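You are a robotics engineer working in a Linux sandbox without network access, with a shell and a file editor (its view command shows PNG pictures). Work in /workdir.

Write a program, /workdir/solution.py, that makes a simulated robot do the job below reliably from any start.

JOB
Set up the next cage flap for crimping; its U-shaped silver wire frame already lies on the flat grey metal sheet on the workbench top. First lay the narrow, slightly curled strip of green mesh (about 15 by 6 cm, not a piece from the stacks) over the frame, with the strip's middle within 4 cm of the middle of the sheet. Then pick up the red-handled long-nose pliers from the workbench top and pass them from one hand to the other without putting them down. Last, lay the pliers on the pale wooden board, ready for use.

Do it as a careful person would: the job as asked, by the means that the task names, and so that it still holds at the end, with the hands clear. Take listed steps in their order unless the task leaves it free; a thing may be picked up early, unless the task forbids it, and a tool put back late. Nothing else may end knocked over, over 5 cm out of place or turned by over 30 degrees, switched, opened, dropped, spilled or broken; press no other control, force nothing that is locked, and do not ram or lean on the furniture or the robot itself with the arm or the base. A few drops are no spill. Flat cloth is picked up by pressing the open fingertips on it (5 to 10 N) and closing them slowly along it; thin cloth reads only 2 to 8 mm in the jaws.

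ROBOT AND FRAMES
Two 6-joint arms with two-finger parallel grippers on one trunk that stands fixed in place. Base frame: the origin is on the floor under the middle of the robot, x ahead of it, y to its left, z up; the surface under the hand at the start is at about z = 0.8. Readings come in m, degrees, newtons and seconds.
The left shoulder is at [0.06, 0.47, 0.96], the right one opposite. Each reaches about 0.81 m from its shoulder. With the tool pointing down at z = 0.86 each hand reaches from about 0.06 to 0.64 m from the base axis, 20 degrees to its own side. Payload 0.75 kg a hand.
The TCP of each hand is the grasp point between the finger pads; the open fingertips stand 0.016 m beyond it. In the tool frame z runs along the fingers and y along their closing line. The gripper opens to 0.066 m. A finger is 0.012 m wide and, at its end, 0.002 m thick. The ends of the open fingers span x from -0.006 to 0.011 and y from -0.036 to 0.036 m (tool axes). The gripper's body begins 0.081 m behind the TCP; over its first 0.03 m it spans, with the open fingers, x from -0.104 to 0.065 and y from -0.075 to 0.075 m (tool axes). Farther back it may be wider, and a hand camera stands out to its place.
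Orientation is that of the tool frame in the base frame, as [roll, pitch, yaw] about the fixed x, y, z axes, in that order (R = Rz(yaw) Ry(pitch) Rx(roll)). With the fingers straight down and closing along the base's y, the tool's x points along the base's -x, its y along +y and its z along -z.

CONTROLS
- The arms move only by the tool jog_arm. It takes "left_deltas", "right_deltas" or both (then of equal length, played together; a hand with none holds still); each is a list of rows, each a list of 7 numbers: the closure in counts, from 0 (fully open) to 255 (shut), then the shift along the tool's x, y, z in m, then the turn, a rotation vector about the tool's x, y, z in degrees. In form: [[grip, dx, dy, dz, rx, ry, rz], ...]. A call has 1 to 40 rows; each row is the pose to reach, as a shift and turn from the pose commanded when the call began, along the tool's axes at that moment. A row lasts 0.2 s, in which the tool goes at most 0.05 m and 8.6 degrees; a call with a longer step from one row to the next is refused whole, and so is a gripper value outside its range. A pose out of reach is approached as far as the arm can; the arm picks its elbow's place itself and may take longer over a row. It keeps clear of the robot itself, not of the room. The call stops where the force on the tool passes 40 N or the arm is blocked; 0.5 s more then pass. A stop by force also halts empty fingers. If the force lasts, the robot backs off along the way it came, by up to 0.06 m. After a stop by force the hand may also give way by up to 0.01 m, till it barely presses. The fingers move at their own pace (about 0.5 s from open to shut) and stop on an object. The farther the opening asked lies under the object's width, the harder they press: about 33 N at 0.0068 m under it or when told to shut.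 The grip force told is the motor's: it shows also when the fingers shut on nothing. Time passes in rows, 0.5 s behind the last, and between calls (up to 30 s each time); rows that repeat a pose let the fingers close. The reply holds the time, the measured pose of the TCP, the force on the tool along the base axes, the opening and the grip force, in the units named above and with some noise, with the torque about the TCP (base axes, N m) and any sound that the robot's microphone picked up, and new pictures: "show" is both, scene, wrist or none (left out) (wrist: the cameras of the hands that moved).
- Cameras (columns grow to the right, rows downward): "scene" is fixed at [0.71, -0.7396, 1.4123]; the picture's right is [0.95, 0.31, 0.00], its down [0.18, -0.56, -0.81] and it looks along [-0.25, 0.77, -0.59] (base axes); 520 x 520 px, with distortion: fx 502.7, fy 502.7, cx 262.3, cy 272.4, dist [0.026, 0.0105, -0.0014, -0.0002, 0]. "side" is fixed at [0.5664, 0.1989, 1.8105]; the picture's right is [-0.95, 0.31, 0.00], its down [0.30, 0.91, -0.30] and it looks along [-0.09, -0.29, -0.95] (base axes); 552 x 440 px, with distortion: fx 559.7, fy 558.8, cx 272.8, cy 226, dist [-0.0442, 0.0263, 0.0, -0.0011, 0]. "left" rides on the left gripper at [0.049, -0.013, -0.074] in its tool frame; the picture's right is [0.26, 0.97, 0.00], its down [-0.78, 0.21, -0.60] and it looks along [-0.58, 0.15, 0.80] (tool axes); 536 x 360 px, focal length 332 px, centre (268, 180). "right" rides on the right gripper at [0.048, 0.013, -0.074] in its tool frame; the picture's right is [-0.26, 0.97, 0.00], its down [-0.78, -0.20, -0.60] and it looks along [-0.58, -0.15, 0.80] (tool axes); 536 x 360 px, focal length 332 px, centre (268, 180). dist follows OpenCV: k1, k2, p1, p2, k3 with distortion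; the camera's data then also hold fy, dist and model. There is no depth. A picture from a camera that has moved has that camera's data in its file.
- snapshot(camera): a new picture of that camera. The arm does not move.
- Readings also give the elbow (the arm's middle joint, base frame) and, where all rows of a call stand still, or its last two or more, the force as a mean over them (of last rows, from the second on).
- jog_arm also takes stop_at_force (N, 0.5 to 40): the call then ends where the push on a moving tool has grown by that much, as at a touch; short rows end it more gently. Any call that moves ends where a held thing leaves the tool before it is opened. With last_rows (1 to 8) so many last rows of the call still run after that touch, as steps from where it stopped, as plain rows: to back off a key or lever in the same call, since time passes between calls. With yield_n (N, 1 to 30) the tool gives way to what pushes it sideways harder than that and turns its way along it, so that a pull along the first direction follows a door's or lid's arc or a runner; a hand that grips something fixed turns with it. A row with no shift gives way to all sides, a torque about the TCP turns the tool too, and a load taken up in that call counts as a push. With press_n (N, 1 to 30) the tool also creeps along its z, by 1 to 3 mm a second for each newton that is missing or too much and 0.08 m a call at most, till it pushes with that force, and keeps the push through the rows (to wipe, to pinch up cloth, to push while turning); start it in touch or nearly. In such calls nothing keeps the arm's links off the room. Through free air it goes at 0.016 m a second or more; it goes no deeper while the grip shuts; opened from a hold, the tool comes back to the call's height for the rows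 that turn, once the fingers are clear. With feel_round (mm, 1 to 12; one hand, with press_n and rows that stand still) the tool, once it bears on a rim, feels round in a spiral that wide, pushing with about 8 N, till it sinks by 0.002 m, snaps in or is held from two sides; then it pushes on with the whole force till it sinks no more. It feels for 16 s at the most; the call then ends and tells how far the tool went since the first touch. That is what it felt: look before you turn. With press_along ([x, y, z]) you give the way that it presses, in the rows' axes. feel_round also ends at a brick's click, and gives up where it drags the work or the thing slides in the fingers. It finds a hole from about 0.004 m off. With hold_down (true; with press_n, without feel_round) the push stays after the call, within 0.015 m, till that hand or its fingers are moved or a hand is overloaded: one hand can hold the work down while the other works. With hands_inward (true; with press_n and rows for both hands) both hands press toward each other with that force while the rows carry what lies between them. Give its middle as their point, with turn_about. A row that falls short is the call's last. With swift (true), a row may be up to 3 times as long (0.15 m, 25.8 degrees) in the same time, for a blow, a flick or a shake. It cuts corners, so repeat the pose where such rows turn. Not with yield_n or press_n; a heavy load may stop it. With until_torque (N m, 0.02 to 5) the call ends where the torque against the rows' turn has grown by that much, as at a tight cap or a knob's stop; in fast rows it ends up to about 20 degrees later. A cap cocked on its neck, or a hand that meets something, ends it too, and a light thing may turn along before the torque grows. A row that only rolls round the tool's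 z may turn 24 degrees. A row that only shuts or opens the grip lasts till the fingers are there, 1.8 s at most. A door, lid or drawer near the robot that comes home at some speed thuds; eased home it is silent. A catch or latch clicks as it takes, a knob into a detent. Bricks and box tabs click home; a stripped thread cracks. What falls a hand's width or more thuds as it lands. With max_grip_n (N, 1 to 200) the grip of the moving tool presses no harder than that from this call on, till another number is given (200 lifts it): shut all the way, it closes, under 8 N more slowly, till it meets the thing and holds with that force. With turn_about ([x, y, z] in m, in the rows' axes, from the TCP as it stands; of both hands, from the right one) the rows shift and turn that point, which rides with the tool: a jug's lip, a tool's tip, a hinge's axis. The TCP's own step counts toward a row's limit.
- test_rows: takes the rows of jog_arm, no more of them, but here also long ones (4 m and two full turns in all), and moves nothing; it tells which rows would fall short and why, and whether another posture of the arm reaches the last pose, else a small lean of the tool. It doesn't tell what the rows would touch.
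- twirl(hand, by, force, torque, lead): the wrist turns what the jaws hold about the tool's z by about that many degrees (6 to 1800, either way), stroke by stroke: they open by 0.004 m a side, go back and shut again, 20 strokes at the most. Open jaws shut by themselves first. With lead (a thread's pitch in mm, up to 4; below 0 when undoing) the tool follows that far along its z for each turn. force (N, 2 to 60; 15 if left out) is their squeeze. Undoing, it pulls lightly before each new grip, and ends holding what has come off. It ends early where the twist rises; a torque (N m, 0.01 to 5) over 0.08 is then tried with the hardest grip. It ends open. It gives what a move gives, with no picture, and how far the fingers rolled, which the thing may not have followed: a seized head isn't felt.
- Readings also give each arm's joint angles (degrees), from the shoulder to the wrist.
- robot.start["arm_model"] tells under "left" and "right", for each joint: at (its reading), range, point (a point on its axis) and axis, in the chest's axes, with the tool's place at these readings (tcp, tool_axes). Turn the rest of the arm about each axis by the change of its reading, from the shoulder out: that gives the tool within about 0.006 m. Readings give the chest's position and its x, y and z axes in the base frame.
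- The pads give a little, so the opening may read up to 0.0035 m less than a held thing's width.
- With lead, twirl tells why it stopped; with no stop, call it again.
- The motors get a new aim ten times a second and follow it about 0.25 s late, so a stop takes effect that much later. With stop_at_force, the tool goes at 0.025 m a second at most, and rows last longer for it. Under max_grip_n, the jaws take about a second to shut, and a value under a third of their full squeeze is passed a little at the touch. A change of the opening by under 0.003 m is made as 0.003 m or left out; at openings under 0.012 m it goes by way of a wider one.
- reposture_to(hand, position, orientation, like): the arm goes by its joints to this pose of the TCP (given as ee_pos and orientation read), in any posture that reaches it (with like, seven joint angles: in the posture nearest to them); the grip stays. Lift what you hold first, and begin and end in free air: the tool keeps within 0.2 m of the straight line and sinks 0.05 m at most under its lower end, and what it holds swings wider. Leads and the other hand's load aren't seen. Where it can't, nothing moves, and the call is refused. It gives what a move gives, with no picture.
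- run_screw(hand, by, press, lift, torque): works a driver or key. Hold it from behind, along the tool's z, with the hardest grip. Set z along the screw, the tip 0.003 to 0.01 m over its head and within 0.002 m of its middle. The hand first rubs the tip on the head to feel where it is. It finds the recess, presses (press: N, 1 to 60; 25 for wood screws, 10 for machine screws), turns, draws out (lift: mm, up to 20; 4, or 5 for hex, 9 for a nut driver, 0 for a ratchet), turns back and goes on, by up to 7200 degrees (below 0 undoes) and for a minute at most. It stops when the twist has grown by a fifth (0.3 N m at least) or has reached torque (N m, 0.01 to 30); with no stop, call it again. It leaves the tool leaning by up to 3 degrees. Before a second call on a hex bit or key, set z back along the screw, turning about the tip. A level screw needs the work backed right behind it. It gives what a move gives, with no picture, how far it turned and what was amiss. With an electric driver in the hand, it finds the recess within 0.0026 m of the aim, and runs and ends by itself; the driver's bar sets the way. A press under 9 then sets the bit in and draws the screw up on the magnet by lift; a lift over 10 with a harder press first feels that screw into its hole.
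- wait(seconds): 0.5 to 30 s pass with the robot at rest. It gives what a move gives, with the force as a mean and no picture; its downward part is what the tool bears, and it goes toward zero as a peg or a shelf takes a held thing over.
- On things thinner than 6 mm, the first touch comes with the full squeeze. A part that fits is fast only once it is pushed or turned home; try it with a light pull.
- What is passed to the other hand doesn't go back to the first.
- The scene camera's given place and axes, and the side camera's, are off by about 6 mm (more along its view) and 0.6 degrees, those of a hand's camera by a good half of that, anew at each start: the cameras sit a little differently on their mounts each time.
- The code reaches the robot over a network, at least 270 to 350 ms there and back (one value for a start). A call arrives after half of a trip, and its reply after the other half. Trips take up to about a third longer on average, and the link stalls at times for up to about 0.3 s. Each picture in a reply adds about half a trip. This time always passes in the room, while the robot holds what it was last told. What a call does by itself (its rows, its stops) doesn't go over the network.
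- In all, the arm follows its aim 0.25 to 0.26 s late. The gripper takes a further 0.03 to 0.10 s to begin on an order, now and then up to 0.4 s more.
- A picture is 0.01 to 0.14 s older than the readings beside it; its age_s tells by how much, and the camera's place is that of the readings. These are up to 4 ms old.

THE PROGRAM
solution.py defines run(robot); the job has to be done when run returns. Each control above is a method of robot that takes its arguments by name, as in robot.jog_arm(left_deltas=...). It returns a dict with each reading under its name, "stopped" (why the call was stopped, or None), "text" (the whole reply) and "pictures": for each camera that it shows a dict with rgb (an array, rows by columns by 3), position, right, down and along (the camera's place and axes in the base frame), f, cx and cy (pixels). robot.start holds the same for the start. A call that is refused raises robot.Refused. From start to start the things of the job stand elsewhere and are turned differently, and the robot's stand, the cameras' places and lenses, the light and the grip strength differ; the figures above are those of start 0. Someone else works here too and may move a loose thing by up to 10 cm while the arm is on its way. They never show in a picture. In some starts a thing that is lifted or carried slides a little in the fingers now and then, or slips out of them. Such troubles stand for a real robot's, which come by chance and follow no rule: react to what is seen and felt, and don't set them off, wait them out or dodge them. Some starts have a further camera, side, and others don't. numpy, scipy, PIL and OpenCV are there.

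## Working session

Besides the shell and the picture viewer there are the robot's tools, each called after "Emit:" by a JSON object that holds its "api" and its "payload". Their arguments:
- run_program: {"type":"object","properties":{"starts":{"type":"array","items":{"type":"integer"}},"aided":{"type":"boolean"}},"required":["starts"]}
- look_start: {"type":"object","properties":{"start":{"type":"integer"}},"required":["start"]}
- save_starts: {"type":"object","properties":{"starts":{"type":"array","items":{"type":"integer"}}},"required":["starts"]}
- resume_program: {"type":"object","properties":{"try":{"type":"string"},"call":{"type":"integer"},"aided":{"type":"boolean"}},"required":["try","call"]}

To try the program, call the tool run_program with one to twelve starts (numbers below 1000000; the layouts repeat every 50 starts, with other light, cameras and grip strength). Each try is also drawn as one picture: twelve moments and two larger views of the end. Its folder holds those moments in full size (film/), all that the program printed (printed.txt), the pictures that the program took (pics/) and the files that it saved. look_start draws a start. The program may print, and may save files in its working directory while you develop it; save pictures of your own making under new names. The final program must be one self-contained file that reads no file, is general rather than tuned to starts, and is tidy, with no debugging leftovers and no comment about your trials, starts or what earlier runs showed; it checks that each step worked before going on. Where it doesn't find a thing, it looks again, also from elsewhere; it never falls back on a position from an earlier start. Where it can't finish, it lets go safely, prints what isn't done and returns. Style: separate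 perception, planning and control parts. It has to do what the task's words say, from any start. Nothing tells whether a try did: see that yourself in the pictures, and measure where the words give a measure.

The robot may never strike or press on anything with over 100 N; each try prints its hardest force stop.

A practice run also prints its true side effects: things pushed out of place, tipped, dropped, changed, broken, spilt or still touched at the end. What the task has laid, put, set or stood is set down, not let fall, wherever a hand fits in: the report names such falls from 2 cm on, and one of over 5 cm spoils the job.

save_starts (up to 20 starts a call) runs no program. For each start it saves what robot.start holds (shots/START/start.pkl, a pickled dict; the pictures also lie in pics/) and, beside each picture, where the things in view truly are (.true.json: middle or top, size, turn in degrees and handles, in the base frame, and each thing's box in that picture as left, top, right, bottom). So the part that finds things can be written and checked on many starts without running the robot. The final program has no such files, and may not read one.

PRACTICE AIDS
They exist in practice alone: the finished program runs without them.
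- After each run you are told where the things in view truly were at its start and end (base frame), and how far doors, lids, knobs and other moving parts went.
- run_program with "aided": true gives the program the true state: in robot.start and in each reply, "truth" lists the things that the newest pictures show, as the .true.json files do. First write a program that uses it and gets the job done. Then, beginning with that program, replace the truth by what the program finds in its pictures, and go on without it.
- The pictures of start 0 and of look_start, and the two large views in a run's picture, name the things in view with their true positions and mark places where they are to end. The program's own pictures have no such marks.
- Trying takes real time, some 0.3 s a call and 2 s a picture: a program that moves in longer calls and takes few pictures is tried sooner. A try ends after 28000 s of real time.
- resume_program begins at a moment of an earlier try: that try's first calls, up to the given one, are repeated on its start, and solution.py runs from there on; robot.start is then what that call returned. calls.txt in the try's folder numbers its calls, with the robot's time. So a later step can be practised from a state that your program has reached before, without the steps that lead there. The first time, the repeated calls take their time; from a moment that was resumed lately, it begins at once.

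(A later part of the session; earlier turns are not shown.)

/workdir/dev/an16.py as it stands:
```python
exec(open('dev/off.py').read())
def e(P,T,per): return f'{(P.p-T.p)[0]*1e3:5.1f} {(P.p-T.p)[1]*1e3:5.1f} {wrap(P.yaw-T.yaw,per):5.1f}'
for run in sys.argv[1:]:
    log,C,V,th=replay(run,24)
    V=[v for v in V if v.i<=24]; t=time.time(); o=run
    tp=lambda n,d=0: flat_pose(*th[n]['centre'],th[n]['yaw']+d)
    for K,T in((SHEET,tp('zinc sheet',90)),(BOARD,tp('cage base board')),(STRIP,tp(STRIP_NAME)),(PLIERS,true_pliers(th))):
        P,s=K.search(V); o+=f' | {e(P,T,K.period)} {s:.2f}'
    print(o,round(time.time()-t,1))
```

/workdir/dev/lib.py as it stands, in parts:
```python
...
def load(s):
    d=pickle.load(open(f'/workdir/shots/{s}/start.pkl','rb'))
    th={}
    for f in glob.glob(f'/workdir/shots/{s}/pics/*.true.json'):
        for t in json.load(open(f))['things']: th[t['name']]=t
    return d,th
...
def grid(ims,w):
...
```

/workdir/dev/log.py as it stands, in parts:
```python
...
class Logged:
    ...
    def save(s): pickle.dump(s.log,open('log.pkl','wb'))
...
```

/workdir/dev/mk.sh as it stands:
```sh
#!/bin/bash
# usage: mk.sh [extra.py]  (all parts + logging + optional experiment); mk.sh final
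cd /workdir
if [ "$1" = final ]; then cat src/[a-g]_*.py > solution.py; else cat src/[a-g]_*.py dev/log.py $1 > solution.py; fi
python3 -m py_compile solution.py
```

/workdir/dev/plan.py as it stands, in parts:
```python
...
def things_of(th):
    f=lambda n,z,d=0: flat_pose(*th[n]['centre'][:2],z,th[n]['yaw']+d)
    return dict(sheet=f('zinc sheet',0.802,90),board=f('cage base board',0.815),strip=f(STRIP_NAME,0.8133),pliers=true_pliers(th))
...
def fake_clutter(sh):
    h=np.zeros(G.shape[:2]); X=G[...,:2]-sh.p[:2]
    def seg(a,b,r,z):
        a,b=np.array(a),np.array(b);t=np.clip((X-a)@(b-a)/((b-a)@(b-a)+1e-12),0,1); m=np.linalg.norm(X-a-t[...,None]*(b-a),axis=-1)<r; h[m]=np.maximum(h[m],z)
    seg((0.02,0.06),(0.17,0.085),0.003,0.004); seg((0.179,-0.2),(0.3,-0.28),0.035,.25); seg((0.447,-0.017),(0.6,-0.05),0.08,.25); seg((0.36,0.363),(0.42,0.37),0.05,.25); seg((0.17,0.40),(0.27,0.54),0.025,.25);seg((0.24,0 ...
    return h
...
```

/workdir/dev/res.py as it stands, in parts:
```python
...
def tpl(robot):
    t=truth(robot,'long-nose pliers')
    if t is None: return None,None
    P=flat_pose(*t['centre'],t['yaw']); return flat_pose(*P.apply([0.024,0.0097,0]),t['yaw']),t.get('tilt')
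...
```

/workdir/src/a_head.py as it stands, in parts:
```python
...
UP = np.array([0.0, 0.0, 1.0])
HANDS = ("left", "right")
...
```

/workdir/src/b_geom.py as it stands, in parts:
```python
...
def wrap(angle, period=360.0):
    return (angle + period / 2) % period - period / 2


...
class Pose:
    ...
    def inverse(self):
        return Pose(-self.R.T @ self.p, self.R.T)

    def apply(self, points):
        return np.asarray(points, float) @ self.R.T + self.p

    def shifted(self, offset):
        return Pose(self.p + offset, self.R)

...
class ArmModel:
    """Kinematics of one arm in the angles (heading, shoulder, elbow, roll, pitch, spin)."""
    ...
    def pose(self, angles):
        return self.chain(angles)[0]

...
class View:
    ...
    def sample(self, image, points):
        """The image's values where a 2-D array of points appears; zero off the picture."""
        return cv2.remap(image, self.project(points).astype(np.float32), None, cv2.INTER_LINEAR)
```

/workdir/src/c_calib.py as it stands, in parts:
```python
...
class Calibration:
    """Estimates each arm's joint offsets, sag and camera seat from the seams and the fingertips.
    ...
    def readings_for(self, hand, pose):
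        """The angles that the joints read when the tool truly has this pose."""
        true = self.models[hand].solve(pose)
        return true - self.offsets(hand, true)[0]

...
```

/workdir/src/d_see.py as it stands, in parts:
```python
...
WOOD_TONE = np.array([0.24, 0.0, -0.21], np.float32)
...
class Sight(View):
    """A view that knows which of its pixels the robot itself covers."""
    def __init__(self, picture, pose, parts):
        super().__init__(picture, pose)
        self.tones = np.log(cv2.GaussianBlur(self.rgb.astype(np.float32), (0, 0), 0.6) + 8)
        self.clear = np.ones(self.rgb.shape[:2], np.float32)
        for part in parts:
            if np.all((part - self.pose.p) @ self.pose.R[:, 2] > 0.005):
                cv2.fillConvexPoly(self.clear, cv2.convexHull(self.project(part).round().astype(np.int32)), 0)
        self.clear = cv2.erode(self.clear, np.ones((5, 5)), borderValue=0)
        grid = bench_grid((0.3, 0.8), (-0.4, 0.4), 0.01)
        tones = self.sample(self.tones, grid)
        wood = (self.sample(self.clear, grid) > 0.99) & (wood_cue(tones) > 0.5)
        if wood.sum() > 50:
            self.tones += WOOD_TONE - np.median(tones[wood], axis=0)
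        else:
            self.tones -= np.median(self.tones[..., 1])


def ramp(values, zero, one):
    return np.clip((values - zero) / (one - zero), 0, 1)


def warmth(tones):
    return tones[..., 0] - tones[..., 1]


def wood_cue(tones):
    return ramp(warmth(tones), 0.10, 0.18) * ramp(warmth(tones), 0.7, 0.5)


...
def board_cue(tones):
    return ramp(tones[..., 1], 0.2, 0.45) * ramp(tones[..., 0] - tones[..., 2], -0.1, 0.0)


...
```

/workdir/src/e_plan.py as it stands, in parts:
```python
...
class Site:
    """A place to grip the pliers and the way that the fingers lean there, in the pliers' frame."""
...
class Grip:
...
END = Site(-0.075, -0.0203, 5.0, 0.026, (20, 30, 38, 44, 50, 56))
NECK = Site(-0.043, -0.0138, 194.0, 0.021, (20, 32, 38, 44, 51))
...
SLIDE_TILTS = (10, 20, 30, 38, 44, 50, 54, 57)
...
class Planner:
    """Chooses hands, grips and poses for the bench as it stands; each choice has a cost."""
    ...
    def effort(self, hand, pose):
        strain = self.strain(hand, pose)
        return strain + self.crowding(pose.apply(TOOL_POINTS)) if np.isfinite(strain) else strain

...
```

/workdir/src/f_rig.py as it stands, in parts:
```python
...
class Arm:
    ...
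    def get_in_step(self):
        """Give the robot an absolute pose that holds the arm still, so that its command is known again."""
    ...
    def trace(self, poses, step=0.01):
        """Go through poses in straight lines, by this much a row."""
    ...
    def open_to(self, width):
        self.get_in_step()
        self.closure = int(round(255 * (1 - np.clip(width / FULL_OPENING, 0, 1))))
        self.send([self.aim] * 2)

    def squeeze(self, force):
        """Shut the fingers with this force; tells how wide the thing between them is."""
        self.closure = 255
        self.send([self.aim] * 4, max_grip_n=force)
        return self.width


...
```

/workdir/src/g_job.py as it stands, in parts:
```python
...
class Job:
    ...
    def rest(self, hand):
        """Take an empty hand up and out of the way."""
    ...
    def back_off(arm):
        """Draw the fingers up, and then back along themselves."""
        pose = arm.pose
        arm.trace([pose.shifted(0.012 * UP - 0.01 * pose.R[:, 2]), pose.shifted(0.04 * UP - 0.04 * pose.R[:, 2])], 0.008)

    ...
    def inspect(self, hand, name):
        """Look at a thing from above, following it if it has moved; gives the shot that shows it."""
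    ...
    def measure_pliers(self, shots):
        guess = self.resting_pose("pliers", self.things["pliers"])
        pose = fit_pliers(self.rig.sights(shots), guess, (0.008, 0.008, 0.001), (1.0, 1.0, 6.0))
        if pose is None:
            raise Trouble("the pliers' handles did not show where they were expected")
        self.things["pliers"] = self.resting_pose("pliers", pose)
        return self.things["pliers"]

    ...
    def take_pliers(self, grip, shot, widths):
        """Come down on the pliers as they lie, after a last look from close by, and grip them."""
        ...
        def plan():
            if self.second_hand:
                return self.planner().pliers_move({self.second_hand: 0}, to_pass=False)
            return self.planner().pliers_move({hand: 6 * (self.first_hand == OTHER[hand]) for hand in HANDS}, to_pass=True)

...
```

View /workdir/m1.png

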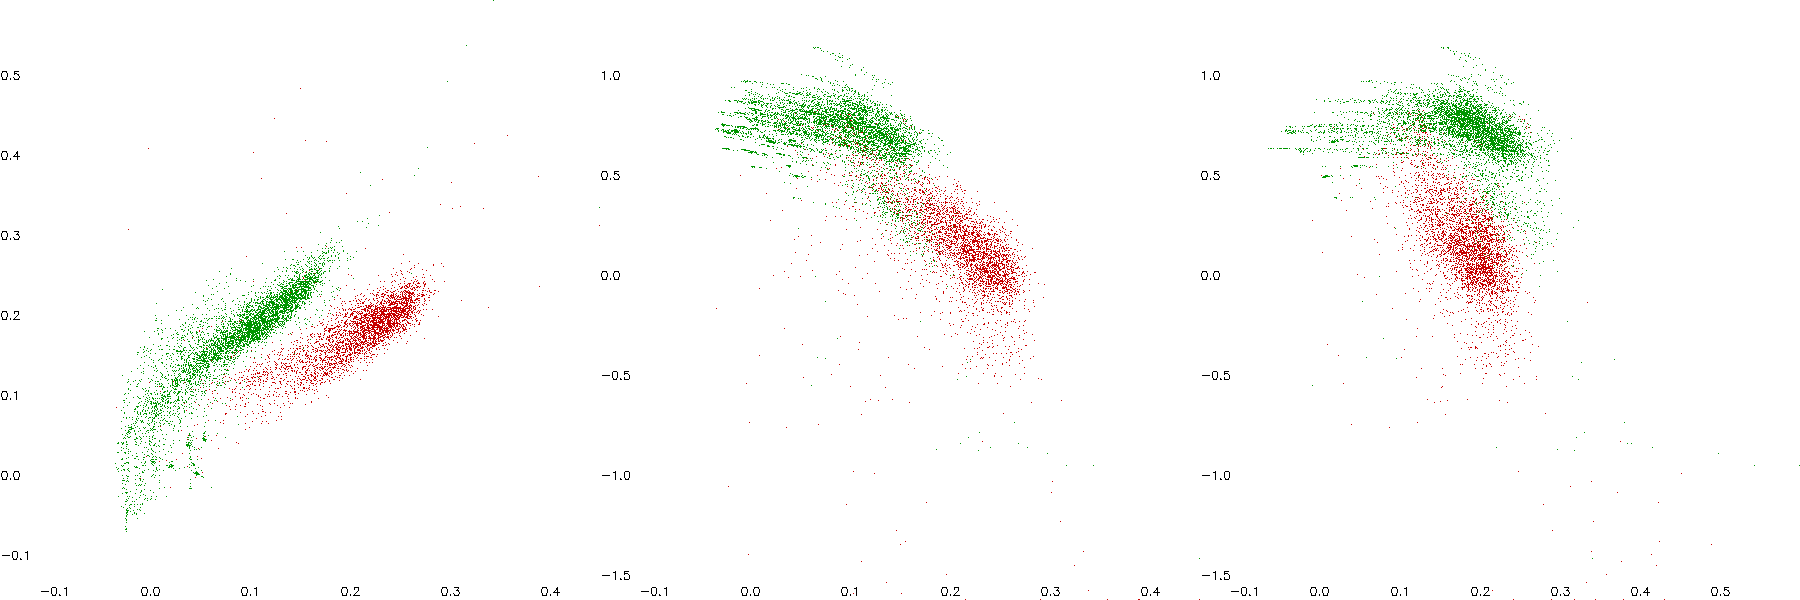

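```bash
cd /workdir; python3 - <<'E'
p='src/d_see.py'; s=open(p).read()
s=s.replace('''    return ramp(tones[..., 1], 0.2, 0.45) * ramp(tones[..., 0] - tones[..., 2], -0.1, 0.0)
''','''    """Wood of a yellower hue than the bench's, or so bright that it looks white."""
    yellow = ramp(yellowness(tones), 0.0, 0.05) * ramp(warmth(tones), 0.02, 0.06) * ramp(tones[..., 1], -0.6, -0.3)
    white = ramp(np.abs(warmth(tones) - 0.01), 0.1, 0.06) * ramp(tones[..., 1], 0.15, 0.4)
    return np.maximum(yellow, white)
''')
s=s.replace('''def wood_cue(tones):''','''def yellowness(tones):
    return tones[..., 1] - tones[..., 2] - warmth(tones)


def wood_cue(tones):''')
s=s.replace('''        wood = (self.sample(self.clear, grid) > 0.99) & (wood_cue(tones) > 0.5)
        if wood.sum() > 50:
            self.tones += WOOD_TONE - np.median(tones[wood], axis=0)
''','''        wood = tones[(self.sample(self.clear, grid) > 0.99) & (wood_cue(tones) > 0.5)]
        if len(wood) > 50:
            wood = wood[yellowness(wood) < np.percentile(yellowness(wood), 20) + 0.06]
            self.tones += WOOD_TONE - np.median(wood, axis=0)
''')
open(p,'w').write(s)
E
cat > /tmp/a.py <<'E'
exec(open('dev/off.py').read())
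D=pickle.load(open('/tmp/board.pkl','rb'))
r=np.array([(board_cue(i).mean(),board_cue(o).mean()) for n,i,o in D]); np.set_printoptions(precision=2)
print(np.percentile(r,[0,5,50,95,100],axis=0).T)
log=pickle.load(open('runs/028_start9/log.pkl','rb'))
ims=[]
for i in (43,44,45,58,63):
  for c,p in log[i][2]['pictures'].items():
    s=Sight(p,None,[])
    ims+=[cv2.resize(x,(440,330)) for x in (p['rgb'],(board_cue(s.tones)*255).astype(np.uint8))]
lib.save('m1.png',lib.grid(ims,4))
E
python3 /tmp/a.py; python3 dev/an16.py 007_start13 007_start23 007_start35 007_start7 007_start8 007_start0 009_start25 016_start16 019_start21 020_start9
```

```text
[[0.86 0.95 1.   1.   1.  ]
 [0.   0.01 0.05 0.18 0.32]]
007_start13 |  -2.0   1.0   0.0 0.96 |   1.0   2.0   0.0 0.89 |  -5.0   0.0  -1.0 0.81 |  -4.4   0.9   1.0 0.73 5.1
007_start23 |   5.5  -2.5   0.0 0.93 |  -6.0  -1.5   1.0 0.90 |   5.7  -2.5   0.5 0.81 |  -1.9  -1.0   0.5 0.80 4.8
007_start35 |   2.5  -3.0   0.0 0.96 |   1.5  -2.0   1.0 0.88 |   3.5  -1.5   2.0 0.54 |  -0.2  -1.6  -0.5 0.85 4.8
007_start7 |  -4.0  -3.0   0.0 0.95 |   4.5  -3.0   0.0 0.90 |  -7.0  -4.0   0.5 0.73 |   6.3  -2.7  -1.5 0.54 5.0
007_start8 |  -2.0   1.5   0.0 0.95 |   4.0   1.0   0.0 0.94 |  -4.0  -0.0   1.5 0.82 |  -1.5   2.4   0.0 0.77 4.8
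007_start0 |  -2.5   0.5   0.0 0.92 |  -7.0   2.0   0.5 0.78 |  -9.0   1.0   2.0 0.76 |  -0.7   0.4   0.5 0.78 5.0
009_start25 |  -3.5  -2.0   0.0 0.95 |  -0.5  -1.0   0.0 0.89 |  -5.0  -3.0  -1.0 0.84 |  -1.4  -1.3   0.0 0.85 5.2
016_start16 |   2.0  -1.0   0.0 0.95 |   3.5   0.0   0.0 0.92 |   0.5  -0.5  -0.5 0.74 |   2.1   1.4  -1.0 0.80 5.0
019_start21 |  -6.5   0.0   0.0 0.94 |  -9.5  -0.5   0.0 0.93 |  -8.3   0.3   0.5 0.68 |  -7.4   1.7   1.5 0.79 4.4
020_start9 |   1.0  -2.5   0.0 0.95 |   0.0  -1.5  -0.5 0.92 |   1.5  -5.0  -0.0 0.86 |   0.5  -1.2  -1.0 0.81 4.7
```

View /workdir/m1.png

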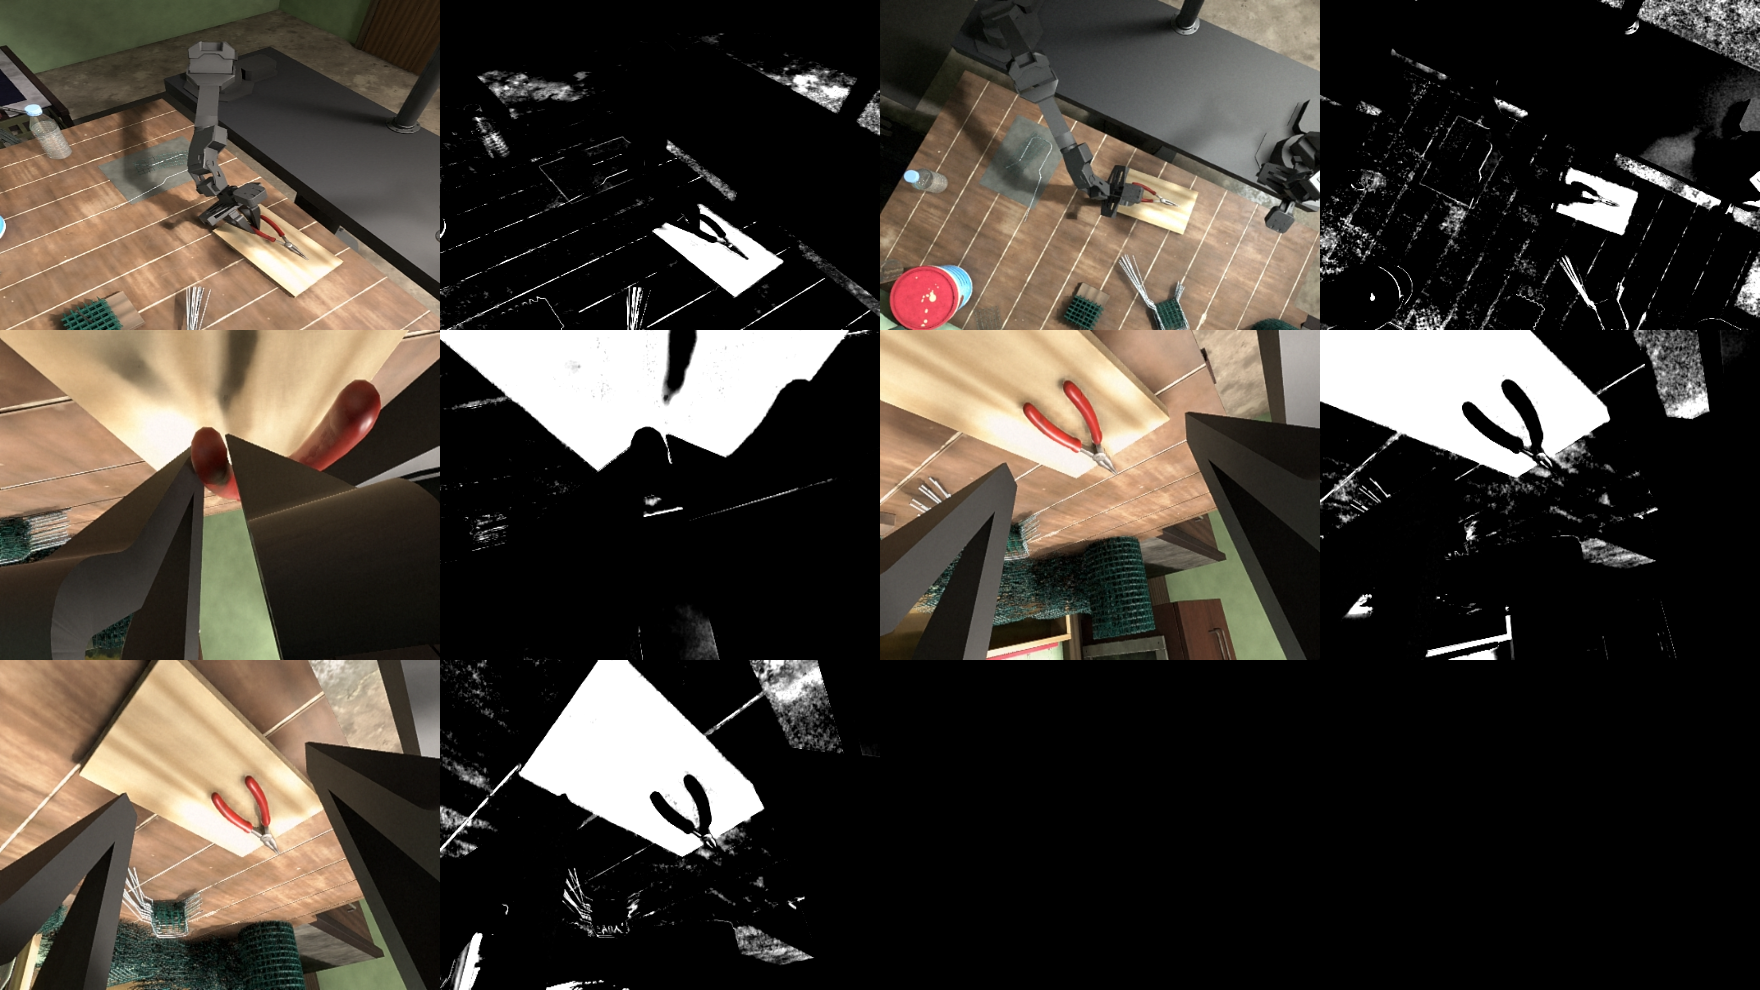

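```bash
cd /workdir; cat > dev/an21.py <<'E'
__name__='x'
exec(open('dev/plan.py').read())
S={'END':END,'NECK':NECK,'end+':Site(-0.075,0.0203,-5,0,(20,30,38,44,50,56)),'tail':Site(-0.088,-0.0205,0,0,SLIDE_TILTS),'tail+':Site(-0.088,0.0205,0,0,SLIDE_TILTS),'h12':Site(0.012,0,180,0,SLIDE_TILTS),'n22':Site(0.022,0,180,0,SLIDE_TILTS),'n32':Site(0.032,0,180,0,SLIDE_TILTS),'n42':Site(0.042,0,180,0,SLIDE_TILTS),'n48':Site(0.048,0,180,0,SLIDE_TILTS)}
for s in range(40):
    d,th=lib.load(s); C=Calibration(d,{h:ArmModel(d,h) for h in HANDS}); T=things_of(th); pl=Planner(C,T,fake_clutter(T['sheet'])); o=''
    direct=0
    for h in HANDS:
        q=''
        for n,site in S.items():
            for sk in ((0,) if n in('END','NECK') else (0,10,20,30,45)):
                r=[(C.readings_for(h,T['pliers']@Grip(h,site,t,k).hold)[2],t) for t in site.tilts for k in {sk,-sk} if pl.effort(h,T['pliers']@Grip(h,site,t,k).hold)<5]
                if r and max(r)[0]>18:
                    q+=f' {n}'+(f'/k{sk}' if sk else '')+f':{max(r)[0]:.0f}'
                    if n in('END','NECK'): direct=max(direct,max(r)[0])
                    break
        if q: o+=f'  {h[0].upper()}'+q
    print(s,o if direct<35 else f'direct {direct:.0f}')
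E
python3 dev/an21.py
```

```text
0 
1 direct 36
2   L h12/k45:43 n22/k45:43 n32/k45:43 n42/k45:43 n48/k45:43  R END:31 end+:53 tail:44 tail+:55
3 direct 77
4   L h12/k20:34 n22/k20:38 n32/k10:28 n42/k10:32 n48/k10:34  R NECK:31 h12:49 n22:52 n32:55 n42:57 n48:59
5 direct 64
6 direct 59
7   L h12/k10:41 n22:29 n32:30 n42/k10:49 n48/k10:50  R end+/k45:33 tail+/k45:36
8   L h12/k20:34 n22/k10:30 n32/k10:35 n42/k10:39 n48:28
9   L h12:28 n22:35 n32:41 n42:46 n48:49
10 direct 51
11   L n32/k10:32 n42:33 n48:37
12   R NECK:29 h12:59 n22:62 n32:65 n42:68 n48:70
13   R h12:36 n22:42 n32:47 n42:51 n48:51
14   L end+/k45:36 tail/k20:29 tail+/k45:43  R h12:30 n22:35 n32:40 n42:44 n48:46
15   L n22/k30:28 n32/k30:33 n42/k20:30 n48/k20:33  R h12:36 n22:39 n32:43 n42:46 n48:47
16 direct 47
17   R n48:29
18   L NECK:26 h12/k10:42 n22/k10:43 n32:26 n42:28 n48:29  R end+:54 tail:38 tail+:53
19   R n22:31 n32:37 n42:42 n48:45
20 direct 63
21 direct 86
22   R n32/k10:27 n42:33 n48:37
23   R h12:46 n22:50 n32:53 n42:57 n48:59
24   L end+/k30:27 tail/k10:36 tail+/k30:37  R h12/k45:34 n22/k45:36 n32/k45:39 n42/k45:41 n48/k45:42
25 direct 44
26 direct 63
27   R NECK:26 h12:63 n22:66 n32:69 n42:72 n48:74
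28   R h12:43 n22:46 n32:50 n42:53 n48:54
29   R n22/k20:29 n32/k10:31 n42:27 n48:31
30 direct 41
31 direct 48
32 direct 41
33 direct 53
34   R h12/k30:30 n22/k30:30 n32/k30:29 n42/k30:29 n48/k30:29
35   L h12:54 n22:58 n32:61 n42:63 n48:65  R n32/k45:28 n42/k45:32 n48/k45:34
36   R n32/k30:28 n42/k20:28 n48/k20:31
37   L tail/k30:32  R h12/k10:32 n22/k10:34 n32/k10:36 n42/k10:38 n48/k10:39
38   R end+/k20:32 tail/k45:38 tail+/k30:41
39 direct 49
```

```bash
cd /workdir; cat > dev/e12.py <<'E'
def experiment(job,robot):
    arm=job.arms['left']; job.resting.add('right')
    arm.get_in_step(); job.back_off(arm); arm.open_to(0.066)
    job.grasp=lambda *a:None
    for u,force,tilt,skew in ((0.048,1,54,0),(0.048,2,54,0),(0.044,1,54,0),(0.044,2,50,0),(0.040,1.5,50,0),(0.036,1.5,50,0),(0.032,1.5,50,0),(0.028,2,50,0),(0.044,1.5,50,20),(0.036,1.5,50,-20),(0.032,2,50,30),(0.022,3,50,30),(0.012,4,54,20)):
        grip=Grip('left',Site(u,0,180,0.03,()),tilt,skew)
        try:
            shot=job.inspect('left','pliers'); job.measure_pliers([shot])
            job.take_pliers(grip,shot,None)
            P0,_=tpl(robot); w=arm.squeeze(force); P1,t1=tpl(robot); here=arm.pose; f=job.rig.reply["left_finger_force"]
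            arm.trace([here.shifted(0.03*P0.R[:,0]+0.001*UP)],0.006); P2,t2=tpl(robot); w2=arm.width; moved=(arm.pose.p-here.p)@P0.R[:,0]
            print(f'u{u} F{force} k{skew} w{w*1e3:.1f} f{f} shift',P0.inverse().apply(P1.p)[:2]*1e3,wrap(P1.yaw-P0.yaw).round(),f'| pull {moved*1e3:.0f} w{w2*1e3:.1f}',P0.inverse().apply(P2.p)[:2]*1e3,wrap(P2.yaw-P0.yaw).round(),t2)
            arm.trace([here],0.006)
            arm.open_to(0.03); job.back_off(arm); arm.open_to(0.066)
        except Trouble as e:
            print(u,force,e); job.rest('left')
E
sed -i 's/^    return (angle + period \/ 2) % period - period \/ 2/    return (angle + period \/ 2) % period - period \/ 2/' src/b_geom.py; sed -i 's/wrap(\(P[12].yaw-P0.yaw\)).round()/round(wrap(\1))/g' dev/e12.py
python3 dev/res.py 020_start9 dev/e12.py
```

```text
(no output)
```

Emit:
{"api": "resume_program", "payload": {"try": "020_start9", "call": 71, "aided": true}}

```text
start 9: the program ran to its end; ended at 362 s after 97 calls; force stops 1, the hardest at 40 N; side effects: nose pliers was dragged, not carried; picture: runs/029_start9/film.png
truly, at the start (base frame, m): curled fifteen by six centimetre mesh panel middle [0.384, -0.058, 0.807], turned 57.0 degrees; zinc sheet middle [0.41, -0.23, 0.801], turned -90.0 degrees; long-nose pliers middle [0.673, -0.04, 0.807], turned 136.0 degrees; cage base board middle [0.354, 0.159, 0.807], turned 96.0 degrees; wire frame middle [0.451, -0.209, 0.803], turned -90.0 degrees; bottle cap middle [0.589, -0.431, 0.995], turned -70.0 degrees; water bottle middle [0.589, -0.431, 0.899], turned -70.0 degrees
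truly, at the end (base frame, m): curled fifteen by six centimetre mesh panel middle [0.391, -0.237, 0.811], turned -13.0 degrees; zinc sheet middle [0.41, -0.23, 0.801], turned -90.0 degrees; long-nose pliers middle [0.708, -0.073, 0.807], turned 138.0 degrees; cage base board middle [0.354, 0.159, 0.807], turned 96.0 degrees; long-nose pliers handle middle [0.708, -0.105, 0.807], turned to -0.0 degrees (shut 0.0, open 30.0); row of wire tips middle [0.741, 0.09, 0.837], turned to -0.0 degrees (shut 0.0, open 120.0); row of wire tips middle [0.742, 0.091, 0.839], turned to -0.0 degrees (shut 0.0, open 120.0); row of wire tips middle [0.742, 0.09, 0.836], turned to -0.0 degrees (shut 0.0, open 120.0); row of wire tips middle [0.742, 0.091, 0.832], turned to -0.0 degrees (shut 0.0, open 120.0); row of wire tips middle [0.742, 0.09, 0.83], turned to -0.0 degrees (shut 0.0, open 120.0); row of wire tips middle [0.743, 0.09, 0.828], turned to -0.0 degrees (shut 0.0, open 120.0); row of wire tips middle [0.742, 0.091, 0.826], turned to -0.0 degrees (shut 0.0, open 120.0); row of wire tips middle [0.742, 0.09, 0.824], turned to -0.0 degrees (shut 0.0, open 120.0); row of wire ends middle [0.742, 0.095, 0.83], turned to 0.0 degrees (shut 0.0, open 100.0); row of wire tips middle [0.742, 0.091, 0.822], turned to -0.0 degrees (shut 0.0, open 120.0); row of wire tips middle [0.741, 0.091, 0.82], turned to -0.0 degrees (shut 0.0, open 120.0)
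truly, parts that move: long-nose pliers handle turns from 0 (shut) to 30 (open) degrees: 0 at the start, 0 to 0 on the way, -0 at the end; row of wire tips turns from 0 (shut) to 120 (open) degrees: -0 at the start, -0 to -0 on the way, -0 at the end; row of wire tips turns from 0 (shut) to 120 (open) degrees: -0 at the start, -0 to -0 on the way, -0 at the end; row of wire tips turns from 0 (shut) to 120 (open) degrees: -0 at the start, -0 to -0 on the way, -0 at the end; row of wire ends turns from 0 (shut) to 100 (open) degrees: -0 at the start, -0 to -0 on the way, -0 at the end; row of wire tips turns from 0 (shut) to 120 (open) degrees: -0 at the start, -0 to -0 on the way, -0 at the end; row of wire tips turns from 0 (shut) to 120 (open) degrees: -0 at the start, -0 to -0 on the way, -0 at the end; row of wire ends turns from 0 (shut) to 100 (open) degrees: -0 at the start, -0 to -0 on the way, -0 at the end
0.048 1 the left hand was stopped: stopped in row 3 (left hand): the held thing left the tool; the commanded pose is now the measured one
0.048 2 the left hand was stopped: stopped in row 3 (left hand): the held thing left the tool; the commanded pose is now the measured one
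0.044 1 the left hand was stopped: stopped in row 4 (left hand): the held thing left the tool; the commanded pose is now the measured one
0.044 2 the fingers did not get down beside the pliers
0.04 1.5 the fingers did not get down beside the pliers
0.036 1.5 the fingers did not get down beside the pliers
run
    experiment(job,robot)
    ~~~~~~~~~~^^^^^^^^^^^
  File "solution.py", line 1650, in experiment
    print(u,force,e); job.rest('left')
                      ~~~~~~~~^^^^^^^^
  File "solution.py", line 1224, in rest
    arm.swing(tool_pose(*RESTS[hand]))
    ~~~~~~~~~^^^^^^^^^^^^^^^^^^^^^^^^^
  File "solution.py", line 1592, in g
    try: r=f(self,*a,**k)
           ~^^^^^^^^^^^^^
  File "solution.py", line 1077, in swing
    self.follow(path)
    ~~~~~~~~~~~^^^^^^
  File "solution.py", line 1063, in follow
    self.send(aims)
    ~~~~~~~~~^^^^^^
  File "solution.py", line 1049, in send
    raise Trouble(f"the {self.hand} hand was stopped: {reply['stopped'] or 'out of reach'}")
<run_path>.Trouble: the left hand was stopped: stopped in row 3 (left hand): the force on the tool passed its limit at 40 N (the readings are from after the stop); the commanded pose is now the measured one
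```

```bash
cd /workdir; grep -v "search\|\[1\] 0.005" runs/029_start9/notes.txt | cut -c1-150 | head -60; python3 - <<'E'
import pickle
log=pickle.load(open('/workdir/runs/029_start9/log.pkl','rb'))
for i,(n,kw,r) in enumerate(log):
    t=[t for t in r.get('truth',[]) if t['name']=='long-nose pliers']
    if t and n=='snapshot' and kw['camera']=='side': print(i,t[0]['centre'],t[0]['yaw'])
    if 'max_grip_n' in kw: print(i,kw['max_grip_n'],r['left_width'],r['left_finger_force'],r['time_s']-log[i-1][2].get('time_s',0))
E
```

```text
11 trace [2] 0.008 -> None err [4.2 0.5 5.4] dz -6.7 0.3 F [20.7, -16.4, -7.2] e50 p20
13 swing (0.545,0.024,0.922 y139 t30) -> None err [4.1 0.6 6. ] dz -7.3 0.6 F [2.0, -1.5, -9.1] e36 p56
14 measure_pliers [1] -> (0.649,-0.033,0.807 y136 t0) 
15 swing (0.537,0.039,0.933 y136 t30) -> None err [ 1.  -2.2 -0.7] dz 0.1 0.4 F [23.4, -20.4, 1.3] e43 p54
16 measure_pliers [2] -> (0.648,-0.033,0.807 y136 t0) 
18 swing (0.604,0.010,0.858 y136 t54) -> None err [-2.5  1.  -0.4] dz 2.2 0.2 F [3.2, -2.3, 6.0] e48 p15
20 trace [1] 0.004 -> None err [-1.6  1.1 -1.1] dz 1.9 0.3 F [-18.5, 12.0, 9.7] e45 p12
   ! 22 jog_arm ['stopped in row 3 (left hand): the held thing left the tool; the commanded pose is now the measured one']
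22 squeeze 1 RAISED the left hand was stopped: stopped in row 3 (left hand): the held thing left the tool; the commanded pose is now the measured one
24 trace [2] 0.008 -> None err [ 3.8 -0.5  2.4] dz -4.5 0.2 F [17.5, -13.7, -8.0] e58 p12
25 swing (0.220,0.380,1.080 y180 t10) -> None err [ 2.6  1.3 -3.8] dz 4.1 1.6 F [9.7, -6.0, 5.7] e101 p104
27 swing (0.545,0.022,0.922 y139 t30) -> None err [6.8 0.8 7.9] dz -10.2 1.0 F [-19.9, 19.1, -1.7] e36 p57
28 measure_pliers [1] -> (0.654,-0.040,0.807 y139 t0) 
29 swing (0.540,0.027,0.933 y139 t30) -> None err [ 6.6 -0.1 12.3] dz -14.0 1.3 F [23.7, -21.4, -0.2] e37 p57
30 measure_pliers [2] -> (0.656,-0.041,0.807 y139 t0) 
32 swing (0.609,-0.001,0.858 y139 t54) -> None err [ 4.1 -2.6  1.1] dz -4.0 0.7 F [3.5, -2.3, 5.7] e44 p17
34 trace [1] 0.004 -> None err [-1.9  0.2 -0.9] dz 2.1 0.4 F [-16.5, 12.8, 6.8] e39 p14
36 squeeze 2 -> 0.0072 
   ! 38 jog_arm ['stopped in row 3 (left hand): the held thing left the tool; the commanded pose is now the measured one']
38 trace [1] 0.006 RAISED the left hand was stopped: stopped in row 3 (left hand): the held thing left the tool; the commanded pose is now the measure
40 trace [2] 0.008 -> None err [4.4 0.2 3.1] dz -5.4 0.2 F [18.9, -16.4, -6.7] e58 p10
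41 swing (0.220,0.380,1.080 y180 t10) -> None err [ 2.5  0.6 -3.8] dz 4.2 1.8 F [9.6, -6.7, 4.6] e101 p104
43 swing (0.541,0.026,0.890 y139 t40) -> None err [8.9 0.6 6.2] dz -10.5 1.3 F [-13.9, 13.3, 2.4] e57 p32
44 measure_pliers [1] -> (0.668,-0.053,0.807 y140 t0) 
45 swing (0.538,0.024,0.898 y140 t40) -> None err [ 8.2 -0.4  9.5] dz -12.5 1.1 F [6.1, -3.8, -8.1] e56 p33
46 measure_pliers [2] -> (0.668,-0.053,0.807 y140 t0) 
48 swing (0.624,-0.015,0.858 y140 t54) -> None err [4.  0.1 0.4] dz -3.5 0.7 F [-20.5, 17.4, 4.2] e32 p23
50 trace [1] 0.004 -> None err [-4.3 -0.2 -1.2] dz 4.2 0.4 F [2.5, -2.1, 4.7] e24 p22
   ! 52 jog_arm ['stopped in row 4 (left hand): the held thing left the tool; the commanded pose is now the measured one']
52 squeeze 1 RAISED the left hand was stopped: stopped in row 4 (left hand): the held thing left the tool; the commanded pose is now the measured one
54 trace [2] 0.008 -> None err [7.5 0.4 3.2] dz -7.9 0.7 F [22.7, -19.2, -6.2] e45 p18
55 swing (0.220,0.380,1.080 y180 t10) -> None err [ 3.5  0.9 -3.4] dz 4.0 1.7 F [9.8, -5.8, 4.6] e102 p104
57 swing (0.554,0.015,0.890 y139 t40) -> None err [9.5 1.5 7.4] dz -11.8 1.3 F [-16.1, 15.9, 3.0] e50 p35
58 measure_pliers [1] -> (0.683,-0.067,0.807 y138 t0) 
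59 swing (0.554,0.013,0.898 y138 t40) -> None err [ 7.3 -0.4  7.4] dz -10.4 1.1 F [-1.3, 1.6, -8.6] e48 p37
60 measure_pliers [2] -> (0.681,-0.066,0.807 y139 t0) 
62 swing (0.638,-0.028,0.859 y139 t50) -> None err [-31.9  -0.4 -32.9] dz 45.6 1.7 F [-4.5, 3.7, 2.6] e2 p45
67 trace [1] 0.004 -> None err [-65.    0.4 -60.8] dz 88.9 5.0 F [-5.8, 3.7, -1.3] e4 p40
68 trace [1] 0.004 -> None err [-83.6   0.6 -72.8] dz 110.8 6.8 F [-1.2, 1.4, 3.1] e3 p39
69 swing (0.220,0.380,1.080 y180 t10) -> None err [ 4.1  2.8 -6.8] dz 7.4 2.9 F [9.1, -5.9, 5.7] e101 p104
71 swing (0.567,0.002,0.890 y139 t40) -> None err [ 6.7 -0.5  5.8] dz -8.7 1.0 F [-18.3, 17.8, 1.4] e41 p39
72 measure_pliers [1] -> (0.684,-0.068,0.807 y139 t0) 
73 swing (0.555,0.012,0.898 y139 t40) -> None err [ 9.8 -1.1 10.6] dz -14.5 1.2 F [20.9, -20.9, -3.1] e47 p37
74 measure_pliers [2] -> (0.684,-0.068,0.807 y138 t0) 
76 swing (0.645,-0.033,0.859 y138 t50) -> None err [-29.1  -0.4 -39.6] dz 47.7 2.3 F [-6.9, 4.2, 3.0] e2 p44
81 trace [1] 0.004 -> None err [-47.6  -0.5 -61. ] dz 75.7 3.1 F [-4.0, 3.4, -3.1] e5 p40
82 trace [1] 0.004 -> None err [-75.4  -1.  -79.4] dz 108.8 5.5 F [-1.4, 0.6, 3.3] e1 p42
83 swing (0.220,0.380,1.080 y180 t10) -> None err [  6.8   0.3 -15.8] dz 16.7 3.4 F [9.7, -6.6, 5.6] e100 p105
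85 swing (0.570,-0.000,0.890 y139 t40) -> None err [6.6 2.8 4.6] dz -7.7 1.1 F [-17.4, 17.6, 0.9] e39 p40
86 measure_pliers [1] -> (0.683,-0.067,0.807 y138 t0) 
87 swing (0.555,0.013,0.898 y138 t40) -> None err [11.1 -0.1 10.6] dz -15.3 1.5 F [21.8, -19.7, -3.0] e48 p36
88 measure_pliers [2] -> (0.683,-0.067,0.807 y138 t0) 
90 swing (0.647,-0.035,0.859 y138 t50) -> None err [-26.1  -0.9 -41.1] dz 46.4 2.2 F [-6.6, 5.3, 2.3] e3 p44
95 trace [1] 0.004 -> None err [-39.9   0.8 -57.6] dz 67.6 3.2 F [15.7, -13.7, -6.6] e5 p39
96 trace [1] 0.004 -> None err [-68.6   0.9 -76.7] dz 101.9 5.6 F [3.7, -2.3, 1.2] e3 p40
   ! 97 jog_arm ['stops so far: 1, the hardest at 40 N', 'stopped in row 3 (left hand): the force on the tool passed its limit at 40 N (the readings a
97 swing (0.220,0.380,1.080 y180 t10) RAISED the left hand was stopped: stopped in row 3 (left hand): the force on the tool passed its limit at 40 N (
4 [0.673, -0.04, 0.807] 136.0
6 [0.673, -0.04, 0.807] 136.0
7 [0.673, -0.04, 0.807] 136.0
9 [0.673, -0.04, 0.807] 136.0
21 [0.673, -0.04, 0.807] 136.0
22 1 0.0 26.3 157.5
35 [0.68, -0.047, 0.807] 139.0
36 2 0.0072 14.5 188.4
37 [0.681, -0.047, 0.807] 138.0
51 [0.694, -0.059, 0.807] 139.0
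52 1 0.0 0.2 220.9
```

```bash
cd /workdir; python3 - <<'E'
s=open('dev/e12.py').read()
import re
s=re.sub(r"for u,force,tilt,skew in .*:\n","for u,force,tilt,skew in ((0.040,2,44,0),(0.036,2,44,0),(0.032,2,44,0),(0.028,2,44,0),(0.040,2.5,44,20),(0.036,2,44,-20),(0.032,2,44,30),(0.040,2,44,0),(0.036,3,44,0),(0.032,3,44,15),(0.022,3,44,30),(0.012,4,44,20),(0.040,2,44,-15)):\n",s)
open('dev/e12.py','w').write(s)
E
python3 dev/res.py 020_start9 dev/e12.py
```

```text
(no output)
```

Emit:
{"api": "resume_program", "payload": {"try": "022_start9", "call": 232, "aided": true}}

```text
start 9: the program ran to its end; ended at 560 s after 110 calls; force stops 0; side effects: nose pliers was dragged, not carried; picture: runs/030_start9/film.png
truly, at the start (base frame, m): curled fifteen by six centimetre mesh panel middle [0.384, -0.058, 0.807], turned 57.0 degrees; zinc sheet middle [0.41, -0.23, 0.801], turned -90.0 degrees; long-nose pliers middle [0.673, -0.04, 0.807], turned 136.0 degrees; cage base board middle [0.354, 0.159, 0.807], turned 96.0 degrees; wire frame middle [0.451, -0.209, 0.803], turned -90.0 degrees; bottle cap middle [0.589, -0.431, 0.995], turned -70.0 degrees; water bottle middle [0.589, -0.431, 0.899], turned -70.0 degrees
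truly, at the end (base frame, m): curled fifteen by six centimetre mesh panel middle [0.391, -0.237, 0.811], turned -13.0 degrees; zinc sheet middle [0.41, -0.23, 0.801], turned -90.0 degrees; long-nose pliers middle [0.656, -0.033, 0.807], turned 139.0 degrees; cage base board middle [0.354, 0.159, 0.807], turned 96.0 degrees; long-nose pliers handle middle [0.657, -0.064, 0.807], turned to -0.0 degrees (shut 0.0, open 30.0); spike stand middle [0.726, 0.133, 0.867], turned -90.0 degrees; mesh square middle [0.741, 0.133, 0.848], turned -90.0 degrees; mesh square middle [0.742, 0.133, 0.838], turned -91.0 degrees; mesh square middle [0.743, 0.132, 0.836], turned -91.0 degrees; mesh square middle [0.742, 0.133, 0.842], turned -90.0 degrees; mesh square middle [0.742, 0.133, 0.844], turned -90.0 degrees; mesh square middle [0.742, 0.133, 0.825], turned -90.0 degrees; mesh square middle [0.742, 0.133, 0.826], turned -90.0 degrees; mesh square middle [0.742, 0.133, 0.846], turned -90.0 degrees; mesh square middle [0.743, 0.133, 0.83], turned -91.0 degrees; mesh square middle [0.743, 0.133, 0.828], turned -90.0 degrees
truly, parts that move: long-nose pliers handle turns from 0 (shut) to 30 (open) degrees: -0 at the start, -0 to -0 on the way, -0 at the end; row of wire tips turns from 0 (shut) to 120 (open) degrees: -0 at the start, -0 to -0 on the way, -0 at the end; row of wire tips turns from 0 (shut) to 120 (open) degrees: -0 at the start, -0 to -0 on the way, -0 at the end; row of wire tips turns from 0 (shut) to 120 (open) degrees: -0 at the start, -0 to -0 on the way, -0 at the end; row of wire ends turns from 0 (shut) to 100 (open) degrees: -0 at the start, -0 to -0 on the way, -0 at the end; row of wire tips turns from 0 (shut) to 120 (open) degrees: -0 at the start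, -0 to -0 on the way, -0 at the end; row of wire ends turns from 0 (shut) to 100 (open) degrees: 0 at the start, 0 to 0 on the way, 0 at the end; row of wire ends turns from 0 (shut) to 100 (open) degrees: -0 at the start, -0 to -0 on the way, -0 at the end
0.04 2 the left hand was stopped: stopped in row 4 (left hand): the held thing left the tool; the commanded pose is now the measured one
u0.036 F2 k0 w11.2 f19.8 shift [ 0.2 -0.4] -1 | pull 28 w11.5 [29.  -1.3] 0 2
u0.032 F2 k0 w18.7 f1.5 shift [0. 0.] 0 | pull 30 w0.0 [-3.1 -0.8] 1 0
u0.028 F2 k0 w14.0 f4.0 shift [-1.1  1.5] 2 | pull 30 w14.0 [29.3  3.7] 2 0
u0.04 F2.5 k20 w10.8 f3.5 shift [-0.9 -5.5] 13 | pull 29 w10.4 [27.8 -7.8] 14 1
0.036 2 the left hand was stopped: stopped in row 4 (left hand): the held thing left the tool; the commanded pose is now the measured one
   arm.trace([pose.shifted(0.012 * UP - 0.01 * pose.R[:, 2]), pose.shifted(0.04 * UP - 0.04 * pose.R[:, 2])], 0.008)
    ~~~~~~~~~^^^^^^^^^^^^^^^^^^^^^^^^^^^^^^^^^^^^^^^^^^^^^^^^^^^^^^^^^^^^^^^^^^^^^^^^^^^^^^^^^^^^^^^^^^^^^^^^^^^^^^^^
  File "solution.py", line 1592, in g
    try: r=f(self,*a,**k)
           ~^^^^^^^^^^^^^
  File "solution.py", line 1087, in trace
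    self.follow([self.calibration.readings_for(self.hand, pose) for pose in path])
    ~~~~~~~~~~~^^^^^^^^^^^^^^^^^^^^^^^^^^^^^^^^^^^^^^^^^^^^^^^^^^^^^^^^^^^^^^^^^^^
  File "solution.py", line 1063, in follow
    self.send(aims)
    ~~~~~~~~~^^^^^^
  File "solution.py", line 1049, in send
    raise Trouble(f"the {self.hand} hand was stopped: {reply['stopped'] or 'out of reach'}")
<run_path>.Trouble: the left hand was stopped: stopped in row 5 (left hand): the held thing left the tool; the commanded pose is now the measured one
```

```bash
cd /workdir; cat > dev/e12.py <<'E'
def experiment(job,robot):
    arm=job.arms['left']; job.resting.add('right')
    arm.get_in_step(); job.back_off(arm); arm.open_to(0.066)
    job.grasp=lambda *a:None
    def pinch(w):
        o=''
        for k in range(9):
            arm.open_to(w+0.0045); arm.open_to(w); f=job.rig.reply["left_finger_force"]; o+=f' {w*1e3:.1f}:{arm.width*1e3:.1f}/{f}'
            if f>1.8: break
            w-=0.0008
        return o
    for u,w,tilt,skew in TRIALS:
        grip=Grip('left',Site(u,0,180,0.03,()),tilt,skew)
        try:
            shot=job.inspect('left','pliers'); job.measure_pliers([shot])
            job.take_pliers(grip,shot,None)
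            P0,_=tpl(robot); o=pinch(w); P1,t1=tpl(robot); here=arm.pose
            print(f'u{u} k{skew}',o,P0.inverse().apply(P1.p)[:2]*1e3,round(wrap(P1.yaw-P0.yaw)),end=' ')
            arm.trace([here.shifted(0.03*P0.R[:,0]+0.001*UP)],0.006); P2,t2=tpl(robot); w2=arm.width; moved=(arm.pose.p-here.p)@P0.R[:,0]
            print(f'| pull {moved*1e3:.0f} w{w2*1e3:.1f}',P0.inverse().apply(P2.p)[:2]*1e3,round(wrap(P2.yaw-P0.yaw)),t2)
            arm.trace([here.shifted(0.004*P0.R[:,0])],0.006)
            arm.open_to(0.03); job.back_off(arm); arm.open_to(0.066)
        except Trouble as e:
            print(u,str(e)[40:90]); arm.open_to(0.03); job.rest('left')
TRIALS=((0.040,0.0105,44,0),(0.044,0.0095,44,0),(0.048,0.0085,44,0),(0.036,0.012,44,0),(0.030,0.014,44,0),(0.040,0.0115,44,20),(0.036,0.013,44,-20),(0.044,0.011,44,30),(0.048,0.0085,50,0),(0.040,0.0105,54,0))
E
python3 dev/res.py 020_start9 dev/e12.py
```

```text
(no output)
```

Emit:
{"api": "resume_program", "payload": {"try": "022_start9", "call": 232, "aided": true}}

```text
start 9: the program ran to its end; ended at 764 s after 217 calls; force stops 0; side effects: nose pliers was dragged, not carried; picture: runs/031_start9/film.png
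truly, at the start (base frame, m): curled fifteen by six centimetre mesh panel middle [0.384, -0.058, 0.807], turned 57.0 degrees; zinc sheet middle [0.41, -0.23, 0.801], turned -90.0 degrees; long-nose pliers middle [0.673, -0.04, 0.807], turned 136.0 degrees; cage base board middle [0.354, 0.159, 0.807], turned 96.0 degrees; wire frame middle [0.451, -0.209, 0.803], turned -90.0 degrees; bottle cap middle [0.589, -0.431, 0.995], turned -70.0 degrees; water bottle middle [0.589, -0.431, 0.899], turned -70.0 degrees
truly, at the end (base frame, m): curled fifteen by six centimetre mesh panel middle [0.391, -0.237, 0.811], turned -13.0 degrees; zinc sheet middle [0.41, -0.23, 0.801], turned -90.0 degrees; long-nose pliers middle [0.674, 0.024, 0.807], turned -155.0 degrees; cage base board middle [0.354, 0.159, 0.807], turned 96.0 degrees; wire frame middle [0.451, -0.209, 0.803], turned -90.0 degrees; bottle cap middle [0.589, -0.431, 0.995], turned -70.0 degrees; water bottle middle [0.589, -0.431, 0.899], turned -70.0 degrees
truly, parts that move: long-nose pliers handle turns from 0 (shut) to 30 (open) degrees: -0 at the start, -0 to -0 on the way, 0 at the end; row of wire tips turns from 0 (shut) to 120 (open) degrees: -0 at the start, -0 to -0 on the way, -0 at the end; row of wire tips turns from 0 (shut) to 120 (open) degrees: -0 at the start, -0 to -0 on the way, -0 at the end; row of wire tips turns from 0 (shut) to 120 (open) degrees: -0 at the start, -0 to -0 on the way, -0 at the end; row of wire ends turns from 0 (shut) to 100 (open) degrees: -0 at the start, -0 to -0 on the way, -0 at the end; row of wire tips turns from 0 (shut) to 120 (open) degrees: -0 at the start, -0 to -0 on the way, -0 at the end; row of wire ends turns from 0 (shut) to 100 (open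) degrees: 0 at the start, 0 to 0 on the way, 0 at the end; row of wire ends turns from 0 (shut) to 100 (open) degrees: -0 at the start, -0 to -0 on the way, -0 at the end
u0.04 k0  10.5:11.2/0.1 9.7:10.1/15.1 [0. 0.] 0 | pull 29 w10.1 [29.2 -0.3] -1 1
u0.044 k0  9.5:9.7/0.4 8.7:9.4/3.8 [-0.8  1.2] 1 | pull 30 w9.0 [29.2  1.5] 0 1
0.048 w 1 (left hand): the held thing left the tool; the
u0.036 k0  12.0:11.9/0.1 11.2:11.5/2.2 [0. 0.] 0 | pull 30 w11.5 [29.7 -0.7] 0 0
0.03 w 2 (left hand): the held thing left the tool; the
u0.04 k20  11.5:11.2/0.5 10.7:11.2/0.1 9.9:10.1/0.6 9.1:9.7/4.3 [ -0.3 -10.5] 18 | pull 29 w9.7 [29.  -8.6] 18 2
u0.036 k-20  13.0:12.6/0.4 12.2:11.5/0.1 11.4:11.9/0.2 10.6:10.8/0.1 9.8:9.7/0.1 9.0:8.6/32.7 [-4.  13.6] -13 | pull 29 w8.6 [24.9 15.2] -15 0
u0.044 k30  11.0:11.2/0.5 10.2:10.8/2.2 [-45.9 -38. ] 61 | pull 29 w10.1 [-45.9 -38. ] 61 0
0.048 pliers
0.04 pliers
```

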